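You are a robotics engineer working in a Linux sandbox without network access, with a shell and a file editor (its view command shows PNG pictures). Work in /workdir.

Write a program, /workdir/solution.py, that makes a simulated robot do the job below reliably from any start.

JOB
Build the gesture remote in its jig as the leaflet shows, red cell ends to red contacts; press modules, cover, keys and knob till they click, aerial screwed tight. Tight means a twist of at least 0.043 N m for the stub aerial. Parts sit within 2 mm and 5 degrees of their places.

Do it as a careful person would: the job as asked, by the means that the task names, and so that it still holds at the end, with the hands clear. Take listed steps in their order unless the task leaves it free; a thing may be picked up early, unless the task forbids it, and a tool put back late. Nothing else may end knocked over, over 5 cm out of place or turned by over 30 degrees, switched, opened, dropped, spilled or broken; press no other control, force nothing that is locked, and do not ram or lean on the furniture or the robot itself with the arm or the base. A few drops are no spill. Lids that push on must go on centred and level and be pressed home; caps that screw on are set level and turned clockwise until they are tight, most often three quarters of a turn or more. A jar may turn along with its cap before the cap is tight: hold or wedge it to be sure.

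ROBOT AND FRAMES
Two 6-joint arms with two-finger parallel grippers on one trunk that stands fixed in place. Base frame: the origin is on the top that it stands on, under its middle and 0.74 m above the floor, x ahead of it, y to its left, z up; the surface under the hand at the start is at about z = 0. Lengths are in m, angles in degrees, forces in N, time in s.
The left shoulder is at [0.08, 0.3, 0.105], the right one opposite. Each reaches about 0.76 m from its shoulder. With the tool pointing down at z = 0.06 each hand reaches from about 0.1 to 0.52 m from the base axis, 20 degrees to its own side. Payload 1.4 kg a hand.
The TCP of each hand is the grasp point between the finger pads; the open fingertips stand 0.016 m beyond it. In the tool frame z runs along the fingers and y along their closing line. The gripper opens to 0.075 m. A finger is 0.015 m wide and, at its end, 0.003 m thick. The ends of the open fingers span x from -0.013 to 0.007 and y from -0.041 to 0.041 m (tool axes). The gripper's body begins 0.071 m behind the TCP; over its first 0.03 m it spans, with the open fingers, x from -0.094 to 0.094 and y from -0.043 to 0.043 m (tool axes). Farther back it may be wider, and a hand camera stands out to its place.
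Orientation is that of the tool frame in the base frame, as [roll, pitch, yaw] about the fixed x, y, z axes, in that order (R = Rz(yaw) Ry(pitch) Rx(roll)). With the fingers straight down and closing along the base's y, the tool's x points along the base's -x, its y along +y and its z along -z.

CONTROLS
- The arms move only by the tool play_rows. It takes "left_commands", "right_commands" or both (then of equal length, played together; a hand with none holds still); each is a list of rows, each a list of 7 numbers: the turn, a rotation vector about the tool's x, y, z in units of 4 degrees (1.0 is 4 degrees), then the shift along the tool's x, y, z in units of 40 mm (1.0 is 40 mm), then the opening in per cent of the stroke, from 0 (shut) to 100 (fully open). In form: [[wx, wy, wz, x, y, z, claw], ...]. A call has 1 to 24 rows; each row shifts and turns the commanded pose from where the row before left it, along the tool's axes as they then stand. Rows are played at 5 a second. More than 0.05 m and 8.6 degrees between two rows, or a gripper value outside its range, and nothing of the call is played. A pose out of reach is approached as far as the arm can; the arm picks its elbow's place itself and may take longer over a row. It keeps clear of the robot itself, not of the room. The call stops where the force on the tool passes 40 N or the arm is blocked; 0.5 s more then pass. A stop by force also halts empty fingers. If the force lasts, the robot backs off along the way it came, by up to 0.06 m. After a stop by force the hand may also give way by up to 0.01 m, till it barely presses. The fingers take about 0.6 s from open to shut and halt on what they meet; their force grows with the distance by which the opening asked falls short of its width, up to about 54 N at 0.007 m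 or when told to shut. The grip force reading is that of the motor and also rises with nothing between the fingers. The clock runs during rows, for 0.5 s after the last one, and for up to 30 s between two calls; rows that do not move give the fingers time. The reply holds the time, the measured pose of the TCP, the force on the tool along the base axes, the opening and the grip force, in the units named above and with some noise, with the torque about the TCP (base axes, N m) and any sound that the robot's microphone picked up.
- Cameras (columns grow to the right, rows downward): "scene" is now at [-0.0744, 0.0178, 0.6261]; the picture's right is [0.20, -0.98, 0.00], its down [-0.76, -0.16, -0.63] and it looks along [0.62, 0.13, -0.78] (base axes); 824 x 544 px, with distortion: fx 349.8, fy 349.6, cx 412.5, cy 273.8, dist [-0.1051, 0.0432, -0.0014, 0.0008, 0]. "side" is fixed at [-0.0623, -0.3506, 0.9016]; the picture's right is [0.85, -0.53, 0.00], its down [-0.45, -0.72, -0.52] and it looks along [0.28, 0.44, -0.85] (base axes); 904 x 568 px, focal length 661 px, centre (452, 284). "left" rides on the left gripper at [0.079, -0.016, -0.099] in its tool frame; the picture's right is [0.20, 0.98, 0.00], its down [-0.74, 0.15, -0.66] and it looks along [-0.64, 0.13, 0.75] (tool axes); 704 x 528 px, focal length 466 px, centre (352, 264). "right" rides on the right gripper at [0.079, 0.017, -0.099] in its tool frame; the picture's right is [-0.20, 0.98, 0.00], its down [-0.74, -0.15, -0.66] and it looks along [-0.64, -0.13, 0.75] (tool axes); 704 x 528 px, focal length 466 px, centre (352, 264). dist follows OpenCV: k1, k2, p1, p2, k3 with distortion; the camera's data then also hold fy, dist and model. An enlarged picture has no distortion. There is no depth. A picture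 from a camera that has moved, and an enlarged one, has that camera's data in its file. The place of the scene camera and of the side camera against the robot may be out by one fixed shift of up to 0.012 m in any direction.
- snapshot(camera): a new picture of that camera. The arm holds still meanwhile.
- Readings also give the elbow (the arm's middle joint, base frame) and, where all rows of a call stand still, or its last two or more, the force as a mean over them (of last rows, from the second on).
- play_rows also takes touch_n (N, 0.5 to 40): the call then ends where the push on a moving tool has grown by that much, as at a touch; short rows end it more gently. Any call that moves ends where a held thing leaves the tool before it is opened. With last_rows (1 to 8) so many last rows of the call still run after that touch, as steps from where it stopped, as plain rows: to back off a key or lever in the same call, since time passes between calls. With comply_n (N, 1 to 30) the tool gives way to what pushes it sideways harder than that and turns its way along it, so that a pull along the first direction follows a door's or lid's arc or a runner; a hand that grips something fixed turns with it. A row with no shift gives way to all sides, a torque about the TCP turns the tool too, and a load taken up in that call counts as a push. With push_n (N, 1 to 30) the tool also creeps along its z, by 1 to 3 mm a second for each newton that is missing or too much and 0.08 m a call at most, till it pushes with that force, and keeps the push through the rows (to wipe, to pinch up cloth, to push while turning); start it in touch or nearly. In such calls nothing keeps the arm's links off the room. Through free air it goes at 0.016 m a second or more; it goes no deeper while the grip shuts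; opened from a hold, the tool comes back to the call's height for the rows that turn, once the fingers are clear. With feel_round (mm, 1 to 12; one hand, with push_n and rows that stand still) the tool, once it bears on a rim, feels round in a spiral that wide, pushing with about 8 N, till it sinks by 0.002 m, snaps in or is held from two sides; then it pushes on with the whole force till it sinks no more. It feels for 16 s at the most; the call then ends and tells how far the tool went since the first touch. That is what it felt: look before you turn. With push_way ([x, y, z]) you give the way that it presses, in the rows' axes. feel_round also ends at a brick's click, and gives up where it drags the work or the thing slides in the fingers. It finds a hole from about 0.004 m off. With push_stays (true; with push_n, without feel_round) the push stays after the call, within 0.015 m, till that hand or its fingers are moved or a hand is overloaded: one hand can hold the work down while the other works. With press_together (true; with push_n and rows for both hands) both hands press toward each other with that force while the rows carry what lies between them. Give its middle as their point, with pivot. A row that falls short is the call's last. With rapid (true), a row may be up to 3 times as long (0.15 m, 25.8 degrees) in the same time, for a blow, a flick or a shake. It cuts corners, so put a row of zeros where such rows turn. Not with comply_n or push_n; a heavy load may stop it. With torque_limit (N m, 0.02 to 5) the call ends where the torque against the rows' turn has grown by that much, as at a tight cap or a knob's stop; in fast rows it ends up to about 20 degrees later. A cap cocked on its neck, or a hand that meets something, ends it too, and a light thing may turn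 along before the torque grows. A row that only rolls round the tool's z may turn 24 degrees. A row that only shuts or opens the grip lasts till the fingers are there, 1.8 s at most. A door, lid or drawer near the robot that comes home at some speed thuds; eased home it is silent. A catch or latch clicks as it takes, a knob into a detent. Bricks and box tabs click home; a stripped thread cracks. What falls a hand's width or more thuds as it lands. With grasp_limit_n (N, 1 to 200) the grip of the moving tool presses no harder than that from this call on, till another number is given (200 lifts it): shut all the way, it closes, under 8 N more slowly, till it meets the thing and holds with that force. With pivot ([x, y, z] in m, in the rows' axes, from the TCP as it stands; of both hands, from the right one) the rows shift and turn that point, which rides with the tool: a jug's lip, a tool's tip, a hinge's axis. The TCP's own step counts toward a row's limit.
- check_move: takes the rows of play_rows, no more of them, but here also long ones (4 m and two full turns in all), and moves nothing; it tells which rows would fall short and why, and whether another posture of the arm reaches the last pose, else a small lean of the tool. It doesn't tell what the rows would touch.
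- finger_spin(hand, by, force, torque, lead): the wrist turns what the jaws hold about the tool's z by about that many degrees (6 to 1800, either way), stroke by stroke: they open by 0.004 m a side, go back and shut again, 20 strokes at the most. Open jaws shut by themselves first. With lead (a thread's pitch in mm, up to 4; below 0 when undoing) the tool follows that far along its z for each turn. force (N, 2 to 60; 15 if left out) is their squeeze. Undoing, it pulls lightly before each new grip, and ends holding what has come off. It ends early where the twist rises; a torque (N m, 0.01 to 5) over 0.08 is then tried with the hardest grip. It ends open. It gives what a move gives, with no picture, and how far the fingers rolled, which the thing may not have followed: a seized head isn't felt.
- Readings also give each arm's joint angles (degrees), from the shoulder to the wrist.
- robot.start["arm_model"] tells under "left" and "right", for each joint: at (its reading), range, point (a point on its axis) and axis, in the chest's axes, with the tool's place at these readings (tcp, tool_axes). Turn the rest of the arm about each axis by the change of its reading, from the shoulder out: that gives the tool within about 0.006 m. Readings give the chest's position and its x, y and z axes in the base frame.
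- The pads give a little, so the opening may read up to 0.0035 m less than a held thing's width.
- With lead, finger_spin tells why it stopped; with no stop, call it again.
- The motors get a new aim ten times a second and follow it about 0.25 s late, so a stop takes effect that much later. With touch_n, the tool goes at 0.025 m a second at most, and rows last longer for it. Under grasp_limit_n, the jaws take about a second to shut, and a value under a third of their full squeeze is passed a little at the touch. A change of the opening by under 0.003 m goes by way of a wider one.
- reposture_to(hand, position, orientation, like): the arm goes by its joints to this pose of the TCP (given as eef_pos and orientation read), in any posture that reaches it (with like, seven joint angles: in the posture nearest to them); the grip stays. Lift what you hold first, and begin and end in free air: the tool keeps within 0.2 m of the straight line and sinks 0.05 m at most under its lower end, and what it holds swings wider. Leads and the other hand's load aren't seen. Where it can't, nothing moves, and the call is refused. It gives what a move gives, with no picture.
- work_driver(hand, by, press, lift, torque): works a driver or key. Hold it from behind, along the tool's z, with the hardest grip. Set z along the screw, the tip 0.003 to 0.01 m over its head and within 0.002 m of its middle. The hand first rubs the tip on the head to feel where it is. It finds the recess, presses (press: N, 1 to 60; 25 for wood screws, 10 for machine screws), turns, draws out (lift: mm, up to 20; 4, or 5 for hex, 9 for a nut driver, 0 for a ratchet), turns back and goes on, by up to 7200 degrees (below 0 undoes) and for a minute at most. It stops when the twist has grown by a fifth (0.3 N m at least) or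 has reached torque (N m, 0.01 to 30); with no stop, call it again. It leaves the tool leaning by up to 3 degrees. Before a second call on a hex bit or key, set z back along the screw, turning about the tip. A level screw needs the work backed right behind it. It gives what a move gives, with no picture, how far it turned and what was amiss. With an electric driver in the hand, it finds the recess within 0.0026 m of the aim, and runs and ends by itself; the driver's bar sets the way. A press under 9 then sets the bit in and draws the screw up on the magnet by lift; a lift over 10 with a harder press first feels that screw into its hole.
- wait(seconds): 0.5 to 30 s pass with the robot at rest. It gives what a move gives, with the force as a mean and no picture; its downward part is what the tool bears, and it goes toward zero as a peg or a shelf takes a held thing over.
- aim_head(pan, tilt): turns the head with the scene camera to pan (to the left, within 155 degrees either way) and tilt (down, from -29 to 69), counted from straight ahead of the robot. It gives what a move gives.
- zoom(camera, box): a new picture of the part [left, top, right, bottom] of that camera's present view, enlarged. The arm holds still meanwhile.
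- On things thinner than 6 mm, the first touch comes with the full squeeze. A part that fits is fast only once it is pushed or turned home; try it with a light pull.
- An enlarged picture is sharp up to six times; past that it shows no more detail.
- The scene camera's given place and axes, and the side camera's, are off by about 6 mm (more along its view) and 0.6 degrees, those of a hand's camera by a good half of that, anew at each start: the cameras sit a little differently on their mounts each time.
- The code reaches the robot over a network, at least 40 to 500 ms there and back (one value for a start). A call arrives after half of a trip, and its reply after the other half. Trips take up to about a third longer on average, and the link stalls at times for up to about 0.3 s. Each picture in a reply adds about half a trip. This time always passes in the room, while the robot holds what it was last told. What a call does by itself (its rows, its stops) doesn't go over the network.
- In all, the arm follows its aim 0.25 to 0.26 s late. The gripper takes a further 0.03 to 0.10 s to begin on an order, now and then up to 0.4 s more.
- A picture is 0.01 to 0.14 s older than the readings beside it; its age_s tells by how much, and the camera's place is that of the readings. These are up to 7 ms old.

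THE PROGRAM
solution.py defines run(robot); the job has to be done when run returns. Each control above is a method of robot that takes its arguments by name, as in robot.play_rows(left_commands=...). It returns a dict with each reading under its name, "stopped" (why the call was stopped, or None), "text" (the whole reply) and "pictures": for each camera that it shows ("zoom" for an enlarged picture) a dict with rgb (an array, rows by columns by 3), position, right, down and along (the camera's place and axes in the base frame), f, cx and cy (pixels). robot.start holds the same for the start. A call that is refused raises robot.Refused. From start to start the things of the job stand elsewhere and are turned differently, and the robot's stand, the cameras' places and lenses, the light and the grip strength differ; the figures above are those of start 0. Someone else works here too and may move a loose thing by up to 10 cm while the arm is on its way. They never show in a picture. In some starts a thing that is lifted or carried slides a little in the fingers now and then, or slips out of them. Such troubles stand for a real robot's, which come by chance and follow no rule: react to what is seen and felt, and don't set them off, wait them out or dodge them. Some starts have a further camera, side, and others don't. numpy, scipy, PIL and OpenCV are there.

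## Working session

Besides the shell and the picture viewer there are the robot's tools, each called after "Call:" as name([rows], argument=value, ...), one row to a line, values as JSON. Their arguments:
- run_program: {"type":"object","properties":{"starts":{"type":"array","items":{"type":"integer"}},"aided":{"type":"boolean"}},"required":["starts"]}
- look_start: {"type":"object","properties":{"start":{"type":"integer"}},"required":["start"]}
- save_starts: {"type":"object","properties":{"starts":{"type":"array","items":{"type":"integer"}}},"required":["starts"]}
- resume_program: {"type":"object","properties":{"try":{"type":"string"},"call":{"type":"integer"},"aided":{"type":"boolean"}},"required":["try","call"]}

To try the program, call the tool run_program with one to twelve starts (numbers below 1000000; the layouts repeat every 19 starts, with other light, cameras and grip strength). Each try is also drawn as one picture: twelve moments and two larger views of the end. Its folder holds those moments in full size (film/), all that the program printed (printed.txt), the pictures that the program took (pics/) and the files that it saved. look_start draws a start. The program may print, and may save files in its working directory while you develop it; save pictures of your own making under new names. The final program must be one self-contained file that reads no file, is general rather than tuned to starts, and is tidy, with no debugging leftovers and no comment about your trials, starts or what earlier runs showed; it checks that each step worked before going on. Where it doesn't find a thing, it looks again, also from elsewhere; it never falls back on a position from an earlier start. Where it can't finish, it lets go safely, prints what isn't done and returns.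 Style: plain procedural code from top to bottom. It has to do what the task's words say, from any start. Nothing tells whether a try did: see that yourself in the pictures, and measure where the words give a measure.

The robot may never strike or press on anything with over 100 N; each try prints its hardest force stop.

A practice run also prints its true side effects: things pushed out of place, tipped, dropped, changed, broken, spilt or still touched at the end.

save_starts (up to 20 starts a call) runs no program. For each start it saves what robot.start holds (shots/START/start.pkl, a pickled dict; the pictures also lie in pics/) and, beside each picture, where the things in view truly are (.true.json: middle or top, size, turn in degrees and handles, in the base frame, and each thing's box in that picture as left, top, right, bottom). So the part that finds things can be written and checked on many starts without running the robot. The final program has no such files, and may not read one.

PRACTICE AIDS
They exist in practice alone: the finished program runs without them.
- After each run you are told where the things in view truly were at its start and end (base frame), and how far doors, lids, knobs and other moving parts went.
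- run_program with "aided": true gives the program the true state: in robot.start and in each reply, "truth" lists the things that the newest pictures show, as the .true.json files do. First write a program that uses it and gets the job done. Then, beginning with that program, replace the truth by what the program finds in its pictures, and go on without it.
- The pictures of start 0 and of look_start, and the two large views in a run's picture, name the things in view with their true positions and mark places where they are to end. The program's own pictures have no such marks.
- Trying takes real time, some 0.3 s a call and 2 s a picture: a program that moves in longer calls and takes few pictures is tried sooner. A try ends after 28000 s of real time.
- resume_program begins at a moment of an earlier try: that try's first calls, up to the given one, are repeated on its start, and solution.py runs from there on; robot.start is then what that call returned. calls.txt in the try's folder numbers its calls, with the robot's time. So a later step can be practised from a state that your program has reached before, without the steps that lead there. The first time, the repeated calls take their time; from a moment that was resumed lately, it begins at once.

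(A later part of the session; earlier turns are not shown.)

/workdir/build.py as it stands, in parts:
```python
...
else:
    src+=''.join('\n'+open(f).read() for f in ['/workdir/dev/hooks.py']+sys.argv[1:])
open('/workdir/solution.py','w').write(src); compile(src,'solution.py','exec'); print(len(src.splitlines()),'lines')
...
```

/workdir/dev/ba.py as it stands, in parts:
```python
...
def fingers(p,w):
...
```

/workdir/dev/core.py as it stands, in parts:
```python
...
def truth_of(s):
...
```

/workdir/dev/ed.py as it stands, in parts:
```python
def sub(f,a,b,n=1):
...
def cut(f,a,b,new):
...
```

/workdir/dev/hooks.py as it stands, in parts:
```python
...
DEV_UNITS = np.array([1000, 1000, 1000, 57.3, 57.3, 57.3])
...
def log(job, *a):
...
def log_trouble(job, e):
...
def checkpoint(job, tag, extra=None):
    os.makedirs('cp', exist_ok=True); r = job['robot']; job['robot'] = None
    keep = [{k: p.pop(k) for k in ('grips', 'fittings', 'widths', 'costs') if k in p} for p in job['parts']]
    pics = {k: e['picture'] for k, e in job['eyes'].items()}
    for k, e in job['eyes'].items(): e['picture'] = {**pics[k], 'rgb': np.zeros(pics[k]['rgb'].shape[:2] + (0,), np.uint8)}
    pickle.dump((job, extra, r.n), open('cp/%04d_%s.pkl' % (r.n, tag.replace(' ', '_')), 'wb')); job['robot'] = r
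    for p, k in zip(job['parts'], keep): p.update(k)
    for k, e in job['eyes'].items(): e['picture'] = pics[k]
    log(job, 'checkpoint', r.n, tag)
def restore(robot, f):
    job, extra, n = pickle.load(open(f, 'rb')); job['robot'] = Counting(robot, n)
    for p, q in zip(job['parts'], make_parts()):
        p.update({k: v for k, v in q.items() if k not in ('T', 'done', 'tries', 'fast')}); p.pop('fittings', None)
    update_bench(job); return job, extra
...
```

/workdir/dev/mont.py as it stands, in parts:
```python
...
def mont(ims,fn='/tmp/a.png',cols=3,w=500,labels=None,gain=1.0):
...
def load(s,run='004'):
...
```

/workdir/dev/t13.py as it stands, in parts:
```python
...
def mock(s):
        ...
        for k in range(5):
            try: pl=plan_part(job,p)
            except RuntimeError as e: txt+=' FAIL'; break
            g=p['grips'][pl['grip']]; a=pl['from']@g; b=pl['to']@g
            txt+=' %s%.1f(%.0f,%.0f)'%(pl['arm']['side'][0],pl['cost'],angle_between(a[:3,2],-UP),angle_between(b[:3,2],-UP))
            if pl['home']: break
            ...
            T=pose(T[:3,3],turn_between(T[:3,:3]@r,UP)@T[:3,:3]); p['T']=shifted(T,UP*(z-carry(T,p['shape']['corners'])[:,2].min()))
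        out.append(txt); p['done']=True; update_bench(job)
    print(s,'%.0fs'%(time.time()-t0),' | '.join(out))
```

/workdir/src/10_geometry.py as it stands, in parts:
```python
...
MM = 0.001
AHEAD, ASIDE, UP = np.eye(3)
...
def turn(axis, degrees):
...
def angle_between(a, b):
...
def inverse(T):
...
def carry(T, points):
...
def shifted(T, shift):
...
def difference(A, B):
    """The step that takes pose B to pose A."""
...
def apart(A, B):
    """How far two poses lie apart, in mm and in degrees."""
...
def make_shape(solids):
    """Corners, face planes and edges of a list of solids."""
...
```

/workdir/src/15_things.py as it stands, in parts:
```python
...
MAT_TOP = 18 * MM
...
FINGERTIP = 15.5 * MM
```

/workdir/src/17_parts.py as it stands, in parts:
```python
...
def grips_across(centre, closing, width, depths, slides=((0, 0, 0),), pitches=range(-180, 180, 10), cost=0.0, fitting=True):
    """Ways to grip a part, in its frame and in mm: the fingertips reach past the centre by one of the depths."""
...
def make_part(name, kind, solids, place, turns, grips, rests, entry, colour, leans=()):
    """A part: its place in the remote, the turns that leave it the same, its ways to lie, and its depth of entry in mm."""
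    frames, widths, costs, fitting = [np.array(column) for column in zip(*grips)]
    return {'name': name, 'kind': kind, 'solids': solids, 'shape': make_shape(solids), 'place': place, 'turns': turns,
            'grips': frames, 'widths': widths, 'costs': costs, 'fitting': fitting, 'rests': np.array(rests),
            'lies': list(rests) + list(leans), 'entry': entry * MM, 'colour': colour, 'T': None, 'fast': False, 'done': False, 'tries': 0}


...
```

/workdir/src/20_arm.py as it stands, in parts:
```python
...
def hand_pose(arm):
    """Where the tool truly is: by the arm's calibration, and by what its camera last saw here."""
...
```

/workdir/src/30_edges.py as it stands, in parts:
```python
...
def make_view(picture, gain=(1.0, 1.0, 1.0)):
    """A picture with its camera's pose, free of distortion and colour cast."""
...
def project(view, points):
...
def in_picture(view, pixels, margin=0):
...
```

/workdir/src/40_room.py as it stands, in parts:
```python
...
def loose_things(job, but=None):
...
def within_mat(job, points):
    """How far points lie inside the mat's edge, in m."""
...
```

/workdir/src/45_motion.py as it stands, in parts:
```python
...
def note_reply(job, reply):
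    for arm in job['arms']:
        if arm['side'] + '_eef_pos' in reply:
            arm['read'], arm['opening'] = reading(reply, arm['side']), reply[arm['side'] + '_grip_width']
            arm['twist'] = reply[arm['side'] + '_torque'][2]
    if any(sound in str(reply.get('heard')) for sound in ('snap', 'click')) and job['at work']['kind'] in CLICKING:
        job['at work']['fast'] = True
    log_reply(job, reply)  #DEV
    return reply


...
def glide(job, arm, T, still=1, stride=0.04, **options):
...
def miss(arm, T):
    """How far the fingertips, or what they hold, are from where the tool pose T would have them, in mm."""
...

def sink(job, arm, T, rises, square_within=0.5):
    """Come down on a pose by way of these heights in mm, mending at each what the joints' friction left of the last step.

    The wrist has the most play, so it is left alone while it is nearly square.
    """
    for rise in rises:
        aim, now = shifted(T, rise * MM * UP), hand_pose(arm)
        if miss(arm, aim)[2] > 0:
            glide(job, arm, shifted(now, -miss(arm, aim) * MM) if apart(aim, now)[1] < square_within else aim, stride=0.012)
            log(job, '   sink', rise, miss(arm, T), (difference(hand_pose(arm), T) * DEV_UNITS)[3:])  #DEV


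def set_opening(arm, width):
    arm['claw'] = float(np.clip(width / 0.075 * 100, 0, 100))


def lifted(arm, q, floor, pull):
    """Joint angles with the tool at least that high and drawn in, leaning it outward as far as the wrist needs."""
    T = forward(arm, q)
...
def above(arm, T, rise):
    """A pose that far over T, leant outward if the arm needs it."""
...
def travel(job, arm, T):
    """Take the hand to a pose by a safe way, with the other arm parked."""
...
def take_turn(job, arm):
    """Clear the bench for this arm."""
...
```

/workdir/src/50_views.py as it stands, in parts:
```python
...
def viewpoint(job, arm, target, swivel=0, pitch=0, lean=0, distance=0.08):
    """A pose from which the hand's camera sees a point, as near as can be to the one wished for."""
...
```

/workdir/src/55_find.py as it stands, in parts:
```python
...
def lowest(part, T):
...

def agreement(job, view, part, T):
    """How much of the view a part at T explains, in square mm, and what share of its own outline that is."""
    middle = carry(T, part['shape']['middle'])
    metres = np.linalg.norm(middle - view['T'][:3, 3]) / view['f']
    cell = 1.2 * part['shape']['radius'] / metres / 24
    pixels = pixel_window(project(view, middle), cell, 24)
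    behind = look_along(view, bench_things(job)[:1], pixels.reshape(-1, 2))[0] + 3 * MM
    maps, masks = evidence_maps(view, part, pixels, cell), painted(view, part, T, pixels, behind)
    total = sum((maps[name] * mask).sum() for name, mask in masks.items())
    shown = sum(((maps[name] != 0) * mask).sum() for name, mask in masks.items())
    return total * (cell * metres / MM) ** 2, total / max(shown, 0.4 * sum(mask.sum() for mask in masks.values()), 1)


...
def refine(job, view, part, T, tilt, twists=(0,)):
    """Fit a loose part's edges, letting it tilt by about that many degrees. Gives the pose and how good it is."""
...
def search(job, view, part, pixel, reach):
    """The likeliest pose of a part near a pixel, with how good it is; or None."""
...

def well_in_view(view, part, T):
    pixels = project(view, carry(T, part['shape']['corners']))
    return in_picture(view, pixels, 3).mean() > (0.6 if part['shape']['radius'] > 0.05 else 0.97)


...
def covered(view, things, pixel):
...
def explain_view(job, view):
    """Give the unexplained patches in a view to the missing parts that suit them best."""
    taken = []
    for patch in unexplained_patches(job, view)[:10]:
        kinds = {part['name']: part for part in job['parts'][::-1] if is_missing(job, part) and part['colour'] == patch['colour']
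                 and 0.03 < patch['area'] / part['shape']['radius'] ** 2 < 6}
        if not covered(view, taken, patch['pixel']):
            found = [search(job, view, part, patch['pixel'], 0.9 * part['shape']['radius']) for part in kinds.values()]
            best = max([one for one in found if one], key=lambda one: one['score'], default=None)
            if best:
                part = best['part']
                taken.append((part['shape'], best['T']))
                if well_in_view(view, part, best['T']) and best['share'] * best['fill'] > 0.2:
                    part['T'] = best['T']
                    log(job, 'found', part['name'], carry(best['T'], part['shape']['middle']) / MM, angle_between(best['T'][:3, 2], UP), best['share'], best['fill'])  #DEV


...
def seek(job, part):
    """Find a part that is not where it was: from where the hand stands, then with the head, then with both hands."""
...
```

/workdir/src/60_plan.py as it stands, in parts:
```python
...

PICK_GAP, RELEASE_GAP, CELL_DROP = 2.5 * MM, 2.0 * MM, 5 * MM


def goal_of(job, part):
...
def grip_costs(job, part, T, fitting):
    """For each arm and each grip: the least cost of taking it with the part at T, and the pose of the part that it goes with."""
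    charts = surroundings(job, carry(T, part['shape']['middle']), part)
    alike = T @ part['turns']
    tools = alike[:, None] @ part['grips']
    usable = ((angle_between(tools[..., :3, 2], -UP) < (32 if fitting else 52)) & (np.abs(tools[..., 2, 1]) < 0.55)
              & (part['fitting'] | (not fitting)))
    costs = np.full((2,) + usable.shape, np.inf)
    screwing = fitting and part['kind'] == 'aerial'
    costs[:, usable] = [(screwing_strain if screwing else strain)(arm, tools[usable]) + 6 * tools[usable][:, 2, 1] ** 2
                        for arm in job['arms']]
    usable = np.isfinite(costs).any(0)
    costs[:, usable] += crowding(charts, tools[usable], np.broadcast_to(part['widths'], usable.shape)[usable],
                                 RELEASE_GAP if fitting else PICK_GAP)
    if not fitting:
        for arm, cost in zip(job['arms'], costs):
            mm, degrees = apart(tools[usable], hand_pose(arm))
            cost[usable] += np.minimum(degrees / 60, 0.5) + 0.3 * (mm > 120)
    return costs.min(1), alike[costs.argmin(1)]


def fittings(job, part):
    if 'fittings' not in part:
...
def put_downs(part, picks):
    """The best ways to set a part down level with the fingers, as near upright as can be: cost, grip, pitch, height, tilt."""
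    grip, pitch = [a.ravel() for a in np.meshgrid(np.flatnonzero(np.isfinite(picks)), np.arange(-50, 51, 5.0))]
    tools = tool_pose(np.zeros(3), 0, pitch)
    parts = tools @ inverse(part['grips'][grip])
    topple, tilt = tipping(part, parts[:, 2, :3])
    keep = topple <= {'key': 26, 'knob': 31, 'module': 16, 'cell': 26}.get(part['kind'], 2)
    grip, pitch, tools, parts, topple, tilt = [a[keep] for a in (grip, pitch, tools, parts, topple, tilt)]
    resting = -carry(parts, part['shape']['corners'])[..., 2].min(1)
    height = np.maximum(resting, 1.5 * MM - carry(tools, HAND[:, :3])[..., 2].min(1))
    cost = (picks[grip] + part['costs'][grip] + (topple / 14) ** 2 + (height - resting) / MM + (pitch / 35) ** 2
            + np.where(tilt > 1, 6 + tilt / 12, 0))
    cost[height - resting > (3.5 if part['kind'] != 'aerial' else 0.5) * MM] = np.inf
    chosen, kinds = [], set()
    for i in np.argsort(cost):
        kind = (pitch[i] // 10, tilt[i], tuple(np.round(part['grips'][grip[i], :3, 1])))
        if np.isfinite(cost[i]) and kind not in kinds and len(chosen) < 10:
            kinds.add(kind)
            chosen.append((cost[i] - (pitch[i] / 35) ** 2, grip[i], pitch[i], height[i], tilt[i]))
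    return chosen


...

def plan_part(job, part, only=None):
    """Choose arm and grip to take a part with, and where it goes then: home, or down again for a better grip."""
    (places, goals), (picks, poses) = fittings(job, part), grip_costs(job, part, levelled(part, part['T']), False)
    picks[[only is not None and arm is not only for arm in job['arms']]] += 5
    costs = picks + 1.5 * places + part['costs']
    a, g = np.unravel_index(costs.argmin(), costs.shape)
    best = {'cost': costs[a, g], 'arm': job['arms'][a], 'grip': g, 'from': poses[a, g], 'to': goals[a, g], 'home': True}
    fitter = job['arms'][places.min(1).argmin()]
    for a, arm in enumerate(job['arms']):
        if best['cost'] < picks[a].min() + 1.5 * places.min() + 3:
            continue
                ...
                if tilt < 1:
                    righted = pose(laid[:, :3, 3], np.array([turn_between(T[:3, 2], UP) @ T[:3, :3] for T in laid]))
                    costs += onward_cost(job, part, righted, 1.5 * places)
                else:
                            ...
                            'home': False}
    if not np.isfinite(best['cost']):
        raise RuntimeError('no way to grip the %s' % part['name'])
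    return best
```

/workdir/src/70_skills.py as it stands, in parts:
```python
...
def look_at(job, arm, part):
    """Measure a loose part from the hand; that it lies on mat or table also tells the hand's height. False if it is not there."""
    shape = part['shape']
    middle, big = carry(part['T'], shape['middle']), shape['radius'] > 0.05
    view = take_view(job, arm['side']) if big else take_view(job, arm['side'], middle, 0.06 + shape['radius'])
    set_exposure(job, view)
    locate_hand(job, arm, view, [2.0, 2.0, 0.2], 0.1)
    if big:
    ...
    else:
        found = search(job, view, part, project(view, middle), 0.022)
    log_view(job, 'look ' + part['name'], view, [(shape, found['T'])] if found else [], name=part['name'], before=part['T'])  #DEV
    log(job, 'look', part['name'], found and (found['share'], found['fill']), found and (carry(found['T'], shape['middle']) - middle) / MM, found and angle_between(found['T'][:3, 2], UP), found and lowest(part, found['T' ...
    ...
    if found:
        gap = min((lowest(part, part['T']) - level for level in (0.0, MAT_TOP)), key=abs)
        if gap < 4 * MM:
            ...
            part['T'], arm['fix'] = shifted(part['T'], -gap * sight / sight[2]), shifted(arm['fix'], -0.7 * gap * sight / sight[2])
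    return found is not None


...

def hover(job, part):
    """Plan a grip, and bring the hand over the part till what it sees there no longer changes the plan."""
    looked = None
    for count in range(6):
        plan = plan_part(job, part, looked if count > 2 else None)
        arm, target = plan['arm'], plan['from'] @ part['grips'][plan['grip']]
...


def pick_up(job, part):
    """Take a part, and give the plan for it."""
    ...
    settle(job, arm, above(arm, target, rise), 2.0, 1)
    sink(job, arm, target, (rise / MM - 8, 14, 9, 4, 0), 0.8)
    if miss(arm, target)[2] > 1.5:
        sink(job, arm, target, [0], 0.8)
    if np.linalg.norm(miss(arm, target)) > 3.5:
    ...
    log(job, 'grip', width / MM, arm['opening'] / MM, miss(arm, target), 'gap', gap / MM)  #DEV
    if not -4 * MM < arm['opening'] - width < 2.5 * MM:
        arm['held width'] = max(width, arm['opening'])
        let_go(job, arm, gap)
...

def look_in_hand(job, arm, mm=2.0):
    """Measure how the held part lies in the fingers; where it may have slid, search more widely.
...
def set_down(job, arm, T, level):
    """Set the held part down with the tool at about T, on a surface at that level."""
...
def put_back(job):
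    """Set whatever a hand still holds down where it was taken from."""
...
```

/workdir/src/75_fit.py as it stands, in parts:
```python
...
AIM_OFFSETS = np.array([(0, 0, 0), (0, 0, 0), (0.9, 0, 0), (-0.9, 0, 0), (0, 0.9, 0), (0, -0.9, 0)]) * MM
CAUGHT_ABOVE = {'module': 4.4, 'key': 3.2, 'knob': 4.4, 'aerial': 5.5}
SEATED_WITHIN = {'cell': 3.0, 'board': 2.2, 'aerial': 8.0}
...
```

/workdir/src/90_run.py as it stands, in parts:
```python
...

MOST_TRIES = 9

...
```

```bash
cd /workdir; cat > /tmp/t.py <<'EOF'
import sys; sys.path.insert(0,'/workdir/dev')
from t13 import *
for s,n in [(9,'yellow'),(10,'screen'),(12,'red key'),(13,'white'),(9,'purple')]:
    job=mock(s); p=[p for p in job['parts'] if p['name'].startswith(n)][0]
    t=[t for t in truth_of(s) if t['name'].startswith(n)][0]
    m=carry(p['T'],p['shape']['middle'])
    print(s,n,t['centre'],t['yaw'],t['tilt'],t.get('foot_top_z'),'within',within_mat(job,m)*1000,'low',lowest(p,p['T'])*1000,'feet',[np.linalg.norm((m-a['foot'])[:2]).round(3) for a in job['arms']], 'bench', carry(inverse(job['bench']),m)*1000)
EOF
python /tmp/t.py
```

```text
9 yellow [0.428, -0.491, 0.008] 38.0 85 [-0.003, 0.019] within -11.000000000122522 low -0.4841524012944038 feet [np.float64(0.873), np.float64(0.415)] bench [351.  78. -10.]
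10 screen [0.177, -0.173, 0.009] 148.0 39 [-0.005, 0.023] within -28.000000000208942 low 0.42265831376004076 feet [np.float64(0.487), np.float64(0.173)] bench [ 133. -173.   -9.]
12 red key [0.287, -0.387, 0.008] -179.0 90 [-0.002, 0.017] within -6.999999999900974 low 0.019307578933832822 feet [np.float64(0.723), np.float64(0.243)] bench [347. -63. -10.]
13 white [0.26, -0.387, 0.008] -175.0 86 [-0.003, 0.019] within -6.999999999858564 low -0.3885102571177298 feet [np.float64(0.715), np.float64(0.218)] bench [347. -90. -10.]
9 purple [0.188, -0.298, 0.008] 86.0 85 [-0.003, 0.019] within -17.00000000024818 low -0.4841524012944038 feet [np.float64(0.612), np.float64(0.128)] bench [ 158. -162.  -10.]
```

```bash
cd /workdir; cat > /tmp/t.py <<'EOF'
import sys; sys.path.insert(0,'/workdir/dev')
from t13 import *
ims=[];lab=[]
for s,n in [(9,'yellow'),(10,'screen'),(12,'red key'),(13,'white'),(9,'purple'),(7,'aerial')]:
    st=pickle.load(open(f'shots/{s}/start.pkl','rb'))
    job=mock(s); p=[p for p in job['parts'] if p['name'].startswith(n)][0]
    m=carry(p['T'],p['shape']['middle'])
    for cam,pic in st['pictures'].items():
        v=make_view(pic); px=project(v,m)
        if in_picture(v,px,5) and carry(inverse(v['T']),m)[2]>0.03 and cam!='side':
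            h=int(0.05*v['f']/carry(inverse(v['T']),m)[2])
            ims.append(cv2.resize(cv2.getRectSubPix(v['raw'],(2*h,2*h),tuple(map(float,px))),(300,300),interpolation=cv2.INTER_CUBIC)); lab.append('%d %s %s'%(s,n,cam))
mont(ims,cols=5,w=250,labels=lab)
EOF
python /tmp/t.py
```

```text
(no output)
```

View /tmp/a.png

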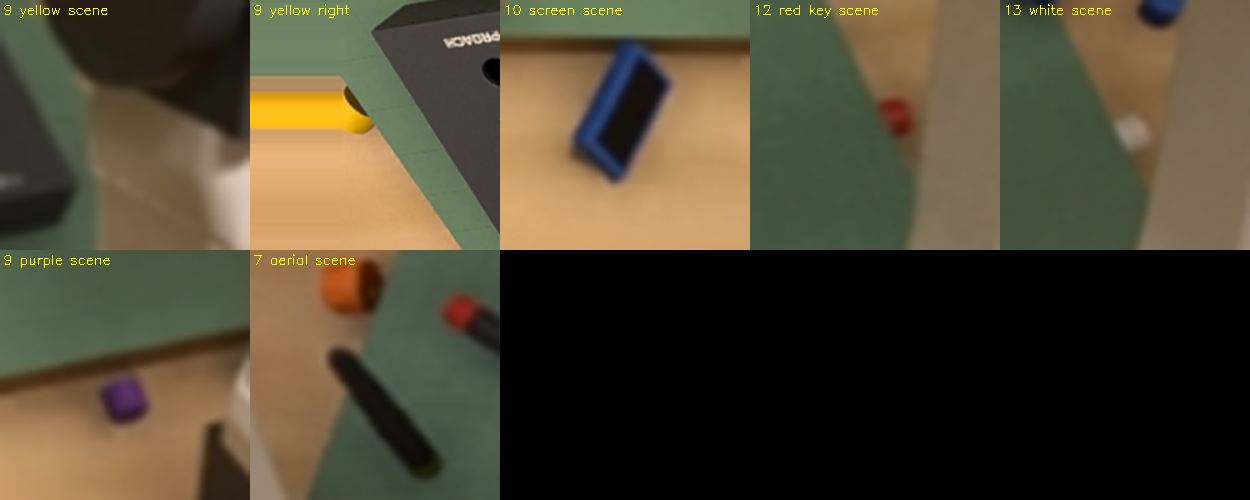

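```bash
cd /workdir; cat > /tmp/t.py <<'EOF'
import re,glob,numpy as np
rows=[]
for f in sorted(glob.glob('/workdir/runs/020_*/log.txt')):
    cur=[];name=''
    for l in open(f):
        w=l[11:].strip()
        if w.startswith('plan'): cur=[]; name=' '.join(w.split()[1:3])
        elif w.startswith('sink'):
            m=re.match(r'sink (\S+) \[(\S+) (\S+) (\S+)\]',w); cur.append((float(m[1]),float(m[4])-float(m[1]),np.hypot(float(m[2]),float(m[3]))))
        elif (w.startswith('grip') or w.startswith('ERR')) and cur and cur[-1][0]<=4 and name:
            if w.startswith('ERR') or max(c[1] for c in cur[1:])>1.8: print(f[-10:-8],name,' '.join('%.0f:%.1f'%c[:2] for c in cur),w[:60])
            rows.append(cur); cur=[]; name=''
for k in range(5): print(k,np.percentile([r[k][1] for r in rows if len(r)>k],[50,75,90]))
EOF
python /tmp/t.py
```

```text
20 board left 31:-1.8 14:2.8 9:0.9 4:0.1 0:0.4 grip 41.00 40.00 [0.6 0.1 0.3] gap 5.00
20 board left 40:0.2 14:2.2 9:1.3 4:-1.6 0:0.7 grip 41.00 40.00 [0.4 0.3 0.8] gap 5.00
20 board left 41:0.1 14:2.1 9:-1.2 4:1.1 0:0.6 grip 41.00 40.30 [0.4 0.7 -0.2] gap 5.00
20 radio module 22:-1.3 14:2.3 9:-1.5 4:-0.5 0:1.8 0:-0.4 grip 18.00 16.90 [1.5 1.6 0.2] gap 5.00
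20 cover right 22:0.5 14:-0.1 9:-1.8 4:2.1 0:-1.3 grip 36.00 35.20 [-0.5 -0.6 -1.2] gap 5.00
20 green key 22:-4.9 14:1.8 9:0.9 4:-1.3 0:2.0 0:0.8 grip 16.00 15.00 [0.6 -0.3 -0.7] gap 5.00
21 tilt module 22:0.6 14:4.2 9:-0.5 4:-0.9 0:0.1 grip 18.00 17.40 [0.7 0.1 -0.3] gap 5.00
21 buzzer left 22:-0.7 14:3.6 9:-0.9 4:0.3 0:-0.6 grip 16.00 15.80 [-0.1 -1.1 -1.9] gap 5.00
23 cell left 22:13.4 14:21.0 9:26.0 4:31.0 0:35.0 0:35.0 ERR 79 the fingers did not get round the cell
23 cell right 22:2.5 14:2.1 9:0.1 4:-0.8 0:-0.1 grip 14.00 13.10 [0.1 0.1 -0.7] gap 5.00
23 aerial left 72:-0.6 14:2.1 9:-0.2 4:0.3 0:-0.2 grip 13.00 11.90 [-0.4 0.9 -0.9] gap 5.00
26 cell left 22:1.8 14:0.8 9:3.3 4:-0.2 0:2.8 0:2.3 grip 14.00 13.20 [-2.2 -3.6 2.2] gap 5.00
26 cell right 22:-0.4 14:4.4 9:0.1 4:0.3 0:-1.7 grip 14.00 13.00 [0.2 -1.3 -1.8] gap 2.50
26 cell right 22:1.1 14:2.5 9:0.1 4:0.3 0:-0.9 grip 14.00 13.00 [0.9 1.5 -0.6] gap 5.00
26 board left 32:0.5 14:1.0 9:0.5 4:-0.4 0:2.8 0:2.1 grip 42.00 41.30 [-0.4 -1.9 1.9] gap 5.00
26 screen module 24:1.3 14:1.2 9:-0.1 4:-0.1 0:3.2 0:2.4 grip 50.00 48.90 [-0.4 4.6 2.0] gap 5.00
26 screen module 24:1.7 14:0.5 9:0.8 4:-0.7 0:2.7 0:2.4 grip 50.00 48.90 [0.0 4.2 2.0] gap 5.00
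26 tilt module 22:0.8 14:1.1 9:-0.4 4:2.7 0:3.0 ERR 477 the left hand was stopped
26 tilt module 22:3.0 14:0.3 9:0.4 4:1.7 0:2.5 ERR 486 the left hand was stopped
26 tilt module 22:0.2 14:-0.5 9:0.1 4:3.7 0:4.2 ERR 496 the left hand was stopped
26 tilt module 22:0.7 14:0.6 9:0.5 4:2.4 0:3.6 ERR 582 the left hand was stopped
26 tilt module 22:2.2 14:-0.2 9:0.9 4:3.3 0:3.4 ERR 591 the left hand was stopped
26 tilt module 22:2.1 14:-0.2 9:0.8 4:2.8 0:4.1 ERR 600 the left hand was stopped
26 tilt module 22:1.4 14:-0.5 9:0.6 4:3.7 0:4.6 ERR 609 the left hand was stopped
26 tilt module 22:1.4 14:-0.7 9:0.7 4:3.4 0:3.4 ERR 618 the left hand was stopped
26 tilt module 22:1.5 14:-0.6 9:-0.3 4:3.5 0:3.6 ERR 627 the left hand was stopped
38 board left 31:1.4 14:3.0 9:-1.2 4:-0.1 0:1.1 grip 41.00 40.30 [-0.6 -0.1 -1.3] gap 5.00
38 radio module 22:2.0 14:0.1 9:0.8 4:0.6 0:3.4 0:2.5 grip 26.00 24.90 [-2.2 6.1 1.7] gap 5.00
38 cover left 22:-3.7 14:2.2 9:1.7 4:1.0 0:-1.0 grip 36.00 35.40 [1.3 -1.1 -0.5] gap 5.00
0 [0.835 1.625 2.1  ]
1 [0.5   1.325 2.19 ]
2 [0.1   0.625 1.09 ]
3 [0.25 0.9  2.06]
4 [0.1  0.9  3.18]
```

```bash
cd /workdir; cat dev/ed.py; cat > /tmp/e.py <<'EOF'
import sys; sys.path.insert(0,'/workdir/dev')
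from ed import *
# force guard
sub('src/45_motion.py',"""            arm['twist'] = reply[arm['side'] + '_torque'][2]""","""            arm['borne'], arm['twist'] = reply[arm['side'] + '_wrist_force'][2], reply[arm['side'] + '_torque'][2]""")
cut('src/45_motion.py','def sink(','def set_opening','''def sink(job, arm, T, rises, square_within=0.5):
    """Come down on a pose by way of these heights in mm, mending at each what the joints' friction left of the last step.

    The wrist has the most play, so it is left alone while it is nearly square. False if the hand came down on something.
    """
    least = np.inf
    for rise in rises:
        aim, now = shifted(T, rise * MM * UP), hand_pose(arm)
        if miss(arm, aim)[2] > 0:
            glide(job, arm, shifted(now, -miss(arm, aim) * MM) if apart(aim, now)[1] < square_within else aim, stride=0.012)
            log(job, '   sink', rise, miss(arm, T), (difference(hand_pose(arm), T) * DEV_UNITS)[3:], 'F', arm['borne'])  #DEV
            least = min(least, arm['borne'])
            if arm['borne'] > least + 16 or miss(arm, aim)[2] > 10:
                return False
    return True


''')
sub('src/70_skills.py',"""    sink(job, arm, target, (rise / MM - 8, 14, 9, 4, 0), 0.8)
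    if miss(arm, target)[2] > 1.5:
""","""    if sink(job, arm, target, (rise / MM - 8, 14, 9, 4, 0), 0.8) and 1.5 < miss(arm, target)[2] < 2.6:
""")
sub('src/75_fit.py',"CAUGHT_ABOVE = {'module'","CAUGHT_ABOVE = {'board': 3.0, 'module'")
sub('src/90_run.py',"MOST_TRIES = 9","MOST_TRIES = 12")
# grounding
sub('src/55_find.py','''def agreement(''','''def way_to_ground(view, part, T):
    """The shift along the line of sight that sets a part on the mat or the table, unless it lies well above them."""
    gap = min((lowest(part, T) - level for level in (0.0, MAT_TOP)), key=abs)
    sight = carry(T, part['shape']['middle']) - view['T'][:3, 3]
    return -gap * (gap < 4 * MM) * sight / sight[2]


def agreement(''')
sub('src/55_find.py',"""                    part['T'] = best['T']
""","""                    part['T'] = shifted(best['T'], way_to_ground(view, part, best['T']))
""")
sub('src/55_find.py','''def well_in_view(''','''def by_outline(job, view, part):
    """Measure a part where it is expected by its edges alone, since a shiny one may mirror other colours; or None."""
    T, part['T'] = part['T'], None
    found = refine(job, view, {**part, 'shape': make_shape([('any', *solid[1:]) for solid in part['solids']])}, T, 1.5, (0, -6, 6))
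    log(job, 'outline', part['name'], found['share'])  #DEV
    middle = carry(found['T'], part['shape']['middle'])
    return found if found['share'] > 0.42 and not covered(view, loose_things(job), project(view, middle).clip(0, view['size'] - 1)) else None


def well_in_view(''')
sub('src/70_skills.py',"found = search(job, view, part, project(view, middle), 0.022)","found = search(job, view, part, project(view, middle), 0.022) or by_outline(job, view, part)")
sub('src/70_skills.py',"name=part['name'], before=part['T'])","name=part['name'], before=before)")
sub('src/70_skills.py',"""    shape = part['shape']
    middle, big = carry(part['T'], shape['middle']), shape['radius'] > 0.05
""","""    shape = part['shape']
    before = part['T']  #DEV
    middle, big = carry(part['T'], shape['middle']), shape['radius'] > 0.05
""")
cut('src/70_skills.py',"        gap = min((lowest(part, part['T'])","    return found is not None","""        shift = way_to_ground(view, part, part['T'])
        part['T'], arm['fix'] = shifted(part['T'], shift), shifted(arm['fix'], 0.7 * shift)
""")
# shunned grips, rough grips
sub('src/17_parts.py',"""'T': None, 'fast': False, 'done': False, 'tries': 0}""","""'T': None, 'fast': False, 'done': False,
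            'tries': 0, 'shunned': []}""")
sub('src/60_plan.py',"""            cost[usable] += np.minimum(degrees / 60, 0.5) + 0.3 * (mm > 120)
""","""            cost[usable] += np.minimum(degrees / 60, 0.5) + 0.3 * (mm > 120)
        for tried in part['shunned']:
            mm, degrees = apart(tools[usable], tried)
            costs[:, usable] += 2.5 * np.exp(-(mm / 10) ** 2 - (degrees / 25) ** 2)
""")
sub('src/60_plan.py',"""    keep = topple <= {'key': 26, 'knob': 31, 'module': 16, 'cell': 26}.get(part['kind'], 2)
""","""    keep = topple <= {'key': 26, 'knob': 31, 'module': 22, 'cell': 26}.get(part['kind'], 2)
    if part['kind'] == 'module':
        on_long_side = (np.abs(parts[:, 2, 0]) < 0.3) & (-0.38 < parts[:, 2, 2]) & (parts[:, 2, 2] < 0.71)
        keep &= on_long_side | (tilt < 1) | (tilt > 179)
""")
sub('src/60_plan.py','''def plan_part(job, part, only=None):
    """Choose arm and grip to take a part with, and where it goes then: home, or down again for a better grip."""
''','''def add_rough_grips(part):
    """Last resorts for a part that lies awkwardly: pinch it from above any way round, and let it turn in the fingers."""
    corners, grips = carry(part['T'], part['shape']['corners']) / MM, []
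    for R in turn(UP, np.arange(0, 180, 15.0)):
        low, high = (corners @ R).min(0), (corners @ R).max(0)
        if high[1] - low[1] < 62:
            grips += grips_across(R @ (low + high) / 2, R[:, 1], high[1] - low[1], (1, 3), np.outer([0, -4, 4], R[:, 0]),
                                  (-25, 0, 25), ROUGH + (high[1] - low[1]) / 5, False)
    for key, column in zip(('grips', 'widths', 'costs', 'fitting'), zip(*grips)):
        part[key] = np.concatenate([part[key], inverse(part['T']) @ column if key == 'grips' else column])
    del part['fittings']


def plan_part(job, part, only=None):
    """Choose arm and grip to take a part with, and where it goes then: home, or down again for a better grip; or None."""
''')
cut('src/60_plan.py',"    if not np.isfinite(best['cost']):",None,"""    return best if np.isfinite(best['cost']) else None
""")
sub('src/60_plan.py',"PICK_GAP, RELEASE_GAP, CELL_DROP = 2.5 * MM, 2.0 * MM, 5 * MM\n","PICK_GAP, RELEASE_GAP, CELL_DROP = 2.5 * MM, 2.0 * MM, 5 * MM\nROUGH = 12\n")
cut('src/70_skills.py','def hover(','def pick_up','''def look_again(job, part, swivel):
    """Measure a part that seems beyond any grip from near by."""
    middle = carry(part['T'], part['shape']['middle'])
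    arm = min(job['arms'], key=lambda arm: abs(np.linalg.norm(middle - arm['foot']) - 0.3))
    take_turn(job, arm)
    set_opening(arm, 0.05)
    travel(job, arm, viewpoint(job, arm, middle, swivel))
    if not look_at(job, arm, part):
        raise RuntimeError('the %s is not where it was' % part['name'])


def hover(job, part):
    """Plan a grip unlike those tried before, and bring the hand over the part till what it sees no longer changes the plan."""
    looked, shunned = None, part['shunned'] + part.pop('aimed at', [])
    part['shunned'] = shunned
    for count in range(6):
        plan = plan_part(job, part, looked if count > 2 else None)
        if plan is None:
            log(job, 'plan', part['name'], 'none', carry(part['T'], part['shape']['middle']) / MM, angle_between(part['T'][:3, 2], UP))  #DEV
            if count == 0:
                look_again(job, part, 50 * (part['tries'] % 3 - 1))
            add_rough_grips(part)
            plan = plan_part(job, part)
        if plan is None:
            raise RuntimeError('no way to grip the %s' % part['name'])
        arm, target = plan['arm'], plan['from'] @ part['grips'][plan['grip']]
        rise = max(0.03, carry(part['T'], part['shape']['corners'])[:, 2].max() + 0.015 - (target[2, 3] - FINGERTIP))
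        mm, degrees = apart(hand_pose(arm), above(arm, target, rise))
        log(job, 'plan', part['name'], arm['side'], plan['cost'], plan['home'], 'tilt', angle_between(target[:3, 2], -UP), mm, degrees, 'rough' * int(part['costs'][plan['grip']] >= ROUGH), '' if plan['home'] else ('to', carry(plan['to'], part['shape']['middle']) / MM, angle_between(plan['to'][:3, 2], UP)))  #DEV
        part['aimed at'] = [target]
        if looked is arm and mm < 20 and degrees < 25:
            return plan, target, rise
        take_turn(job, arm)
        set_opening(arm, part['widths'][plan['grip']] + 0.012)
        travel(job, arm, above(arm, target, rise))
        if not look_at(job, arm, part):
            raise RuntimeError('the %s is not where it was' % part['name'])
        looked = arm
    raise RuntimeError('found no steady way to grip the %s' % part['name'])


''')
sub('src/70_skills.py',"""    looked, shunned = None, part['shunned'] + part.pop('aimed at', [])
    part['shunned'] = shunned
""","""    looked = None
    part['shunned'] += part.pop('aimed at', [])
""")
sub('src/70_skills.py',"""    if not -4 * MM < arm['opening'] - width < 2.5 * MM:
""","""    if part['costs'][plan['grip']] >= ROUGH:
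        arm['held width'] = np.clip(arm['opening'], part['widths'].min(), width)
    if not -4 * MM < arm['opening'] - arm['held width'] < 2.5 * MM:
""")
sub('dev/t13.py',"""            try: pl=plan_part(job,p)
            except RuntimeError as e: txt+=' FAIL'; break
""","""            pl=plan_part(job,p)
            if pl is None: add_rough_grips(p); pl=plan_part(job,p); txt+=' rough'
            if pl is None: txt+=' FAIL'; break
""")
sub('dev/t13.py',"""        out.append(txt); p['done']""","""        if '>' in txt or 'FAIL' in txt: out.append(txt)
        p['done']""")
sub('dev/hooks.py',"for k in ('grips', 'fittings', 'widths', 'costs') if","for k in ('grips', 'fittings', 'widths', 'costs', 'fitting') if")
sub('dev/hooks.py',"('T', 'done', 'tries', 'fast')","('T', 'done', 'tries', 'fast', 'shunned')")
EOF
python /tmp/e.py; grep -n "twist" src/20_arm.py; python dev/t13.py 2 3 6 9 10 12 13 | cut -c1-700
```

```text
def sub(f,a,b,n=1):
    f='/workdir/'+('' if '/' in f else 'src/')+f; s=open(f).read(); assert a in s,(f,a); open(f,'w').write(s.replace(a,b) if n==0 else s.replace(a,b,n))
def cut(f,a,b,new):
    f='/workdir/'+('' if '/' in f else 'src/')+f; s=open(f).read(); i=s.index(a); j=s.index(b,i+1) if b else len(s); open(f,'w').write(s[:i]+new+s[j:])
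2 4s radio  r23.4(30,40)>101 l18.2(8,40)>60 l6.5(21,30)>0 l0.8(10,10) | aerial l4.6(0,0)>0 r1.9(0,0)
3 5s radio  r11.2(43,40)>0 l1.0(0,0) | buzzer l8.8(40,40)>0 l0.5(0,0) | green  r8.8(40,40)>0 l0.3(0,0)
6 6s cell l5.2(0,0)>0 l2.5(0,0) | screen r4.8(0,0)>0 l0.8(0,0) | radio  r22.8(30,40)>101 l18.2(8,40)>60 l6.5(21,30)>0 l0.8(10,10)
9 4s purple r20.0(30,0)>89 r8.8(40,40)>0 r0.6(0,0) | yellow rough r33.4(0,5)>89 r8.5(40,40)>0 r0.3(0,0) | aerial l3.3(0,0)>0 r0.6(0,0)
10 4s cell l13.7(29,45)>0 r1.8(0,0) | screen rough l29.5(25,10)>0 r0.9(0,0) | aerial l3.3(0,0)>0 r0.6(0,0)
12 7s cell l3.8(0,0)>0 r0.8(0,0) | screen r9.2(1,30)>0 r0.9(0,0) | yellow r9.7(40,35)>0 r0.3(0,0) | green  r22.5(40,35)>89 r9.3(30,40)>0 l0.3(0,0) | red ke rough r33.3(0,0)>89 r8.3(40,35)>0 r0.3(0,0) | aerial l3.3(0,0)>0 r0.6(0,0)
13 4s white  rough r33.5(0,5)>89 r8.3(40,35)>0 r0.3(0,0) | aerial l3.3(0,0)>0 r0.6(0,0)
```

```bash
cd /workdir; cat > dev/x_awk.py <<'EOF'
def build(job):
    for part in job['parts']:
        while part['tries'] < 7:
            if part['T'] is None:
                log(job, 'UNSEEN', part['name'])
            elif not part['tries']:
                plan = plan_part(job, part)
                tilt = abs(90 - angle_between(part['T'][:3, 0], UP)) if part['kind'] == 'cell' else angle_between(part['T'][:3, 2], UP)
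                if plan and tilt < 10 and plan['cost'] < 7:
                    break
            part['tries'] += 1
            try:
                put_back(job)
                if part['T'] is None:
                    seek(job, part)
                plan = pick_up(job, part)
                if plan['home']:
                    look_in_hand(job, plan['arm'])
                    log(job, 'READY', part['name'], part['tries'])
                    put_back(job)
                    break
                set_down(job, plan['arm'], plan['to'] @ part['grips'][plan['grip']], lowest(part, plan['to']))
            except (RuntimeError, ValueError, job['robot'].Refused) as trouble:
                log_trouble(job, trouble)
            checkpoint(job, 'after ' + part['name'])
EOF
rm -rf runs/011_* runs/014_* runs/015_* runs/016_* runs/*/pics; python build.py dev/x_awk.py; free -m
```

```text
2389 lines
               total        used        free      shared  buff/cache   available
Mem:            3984         373        3502          13         337        3611
Swap:              0           0           0
```

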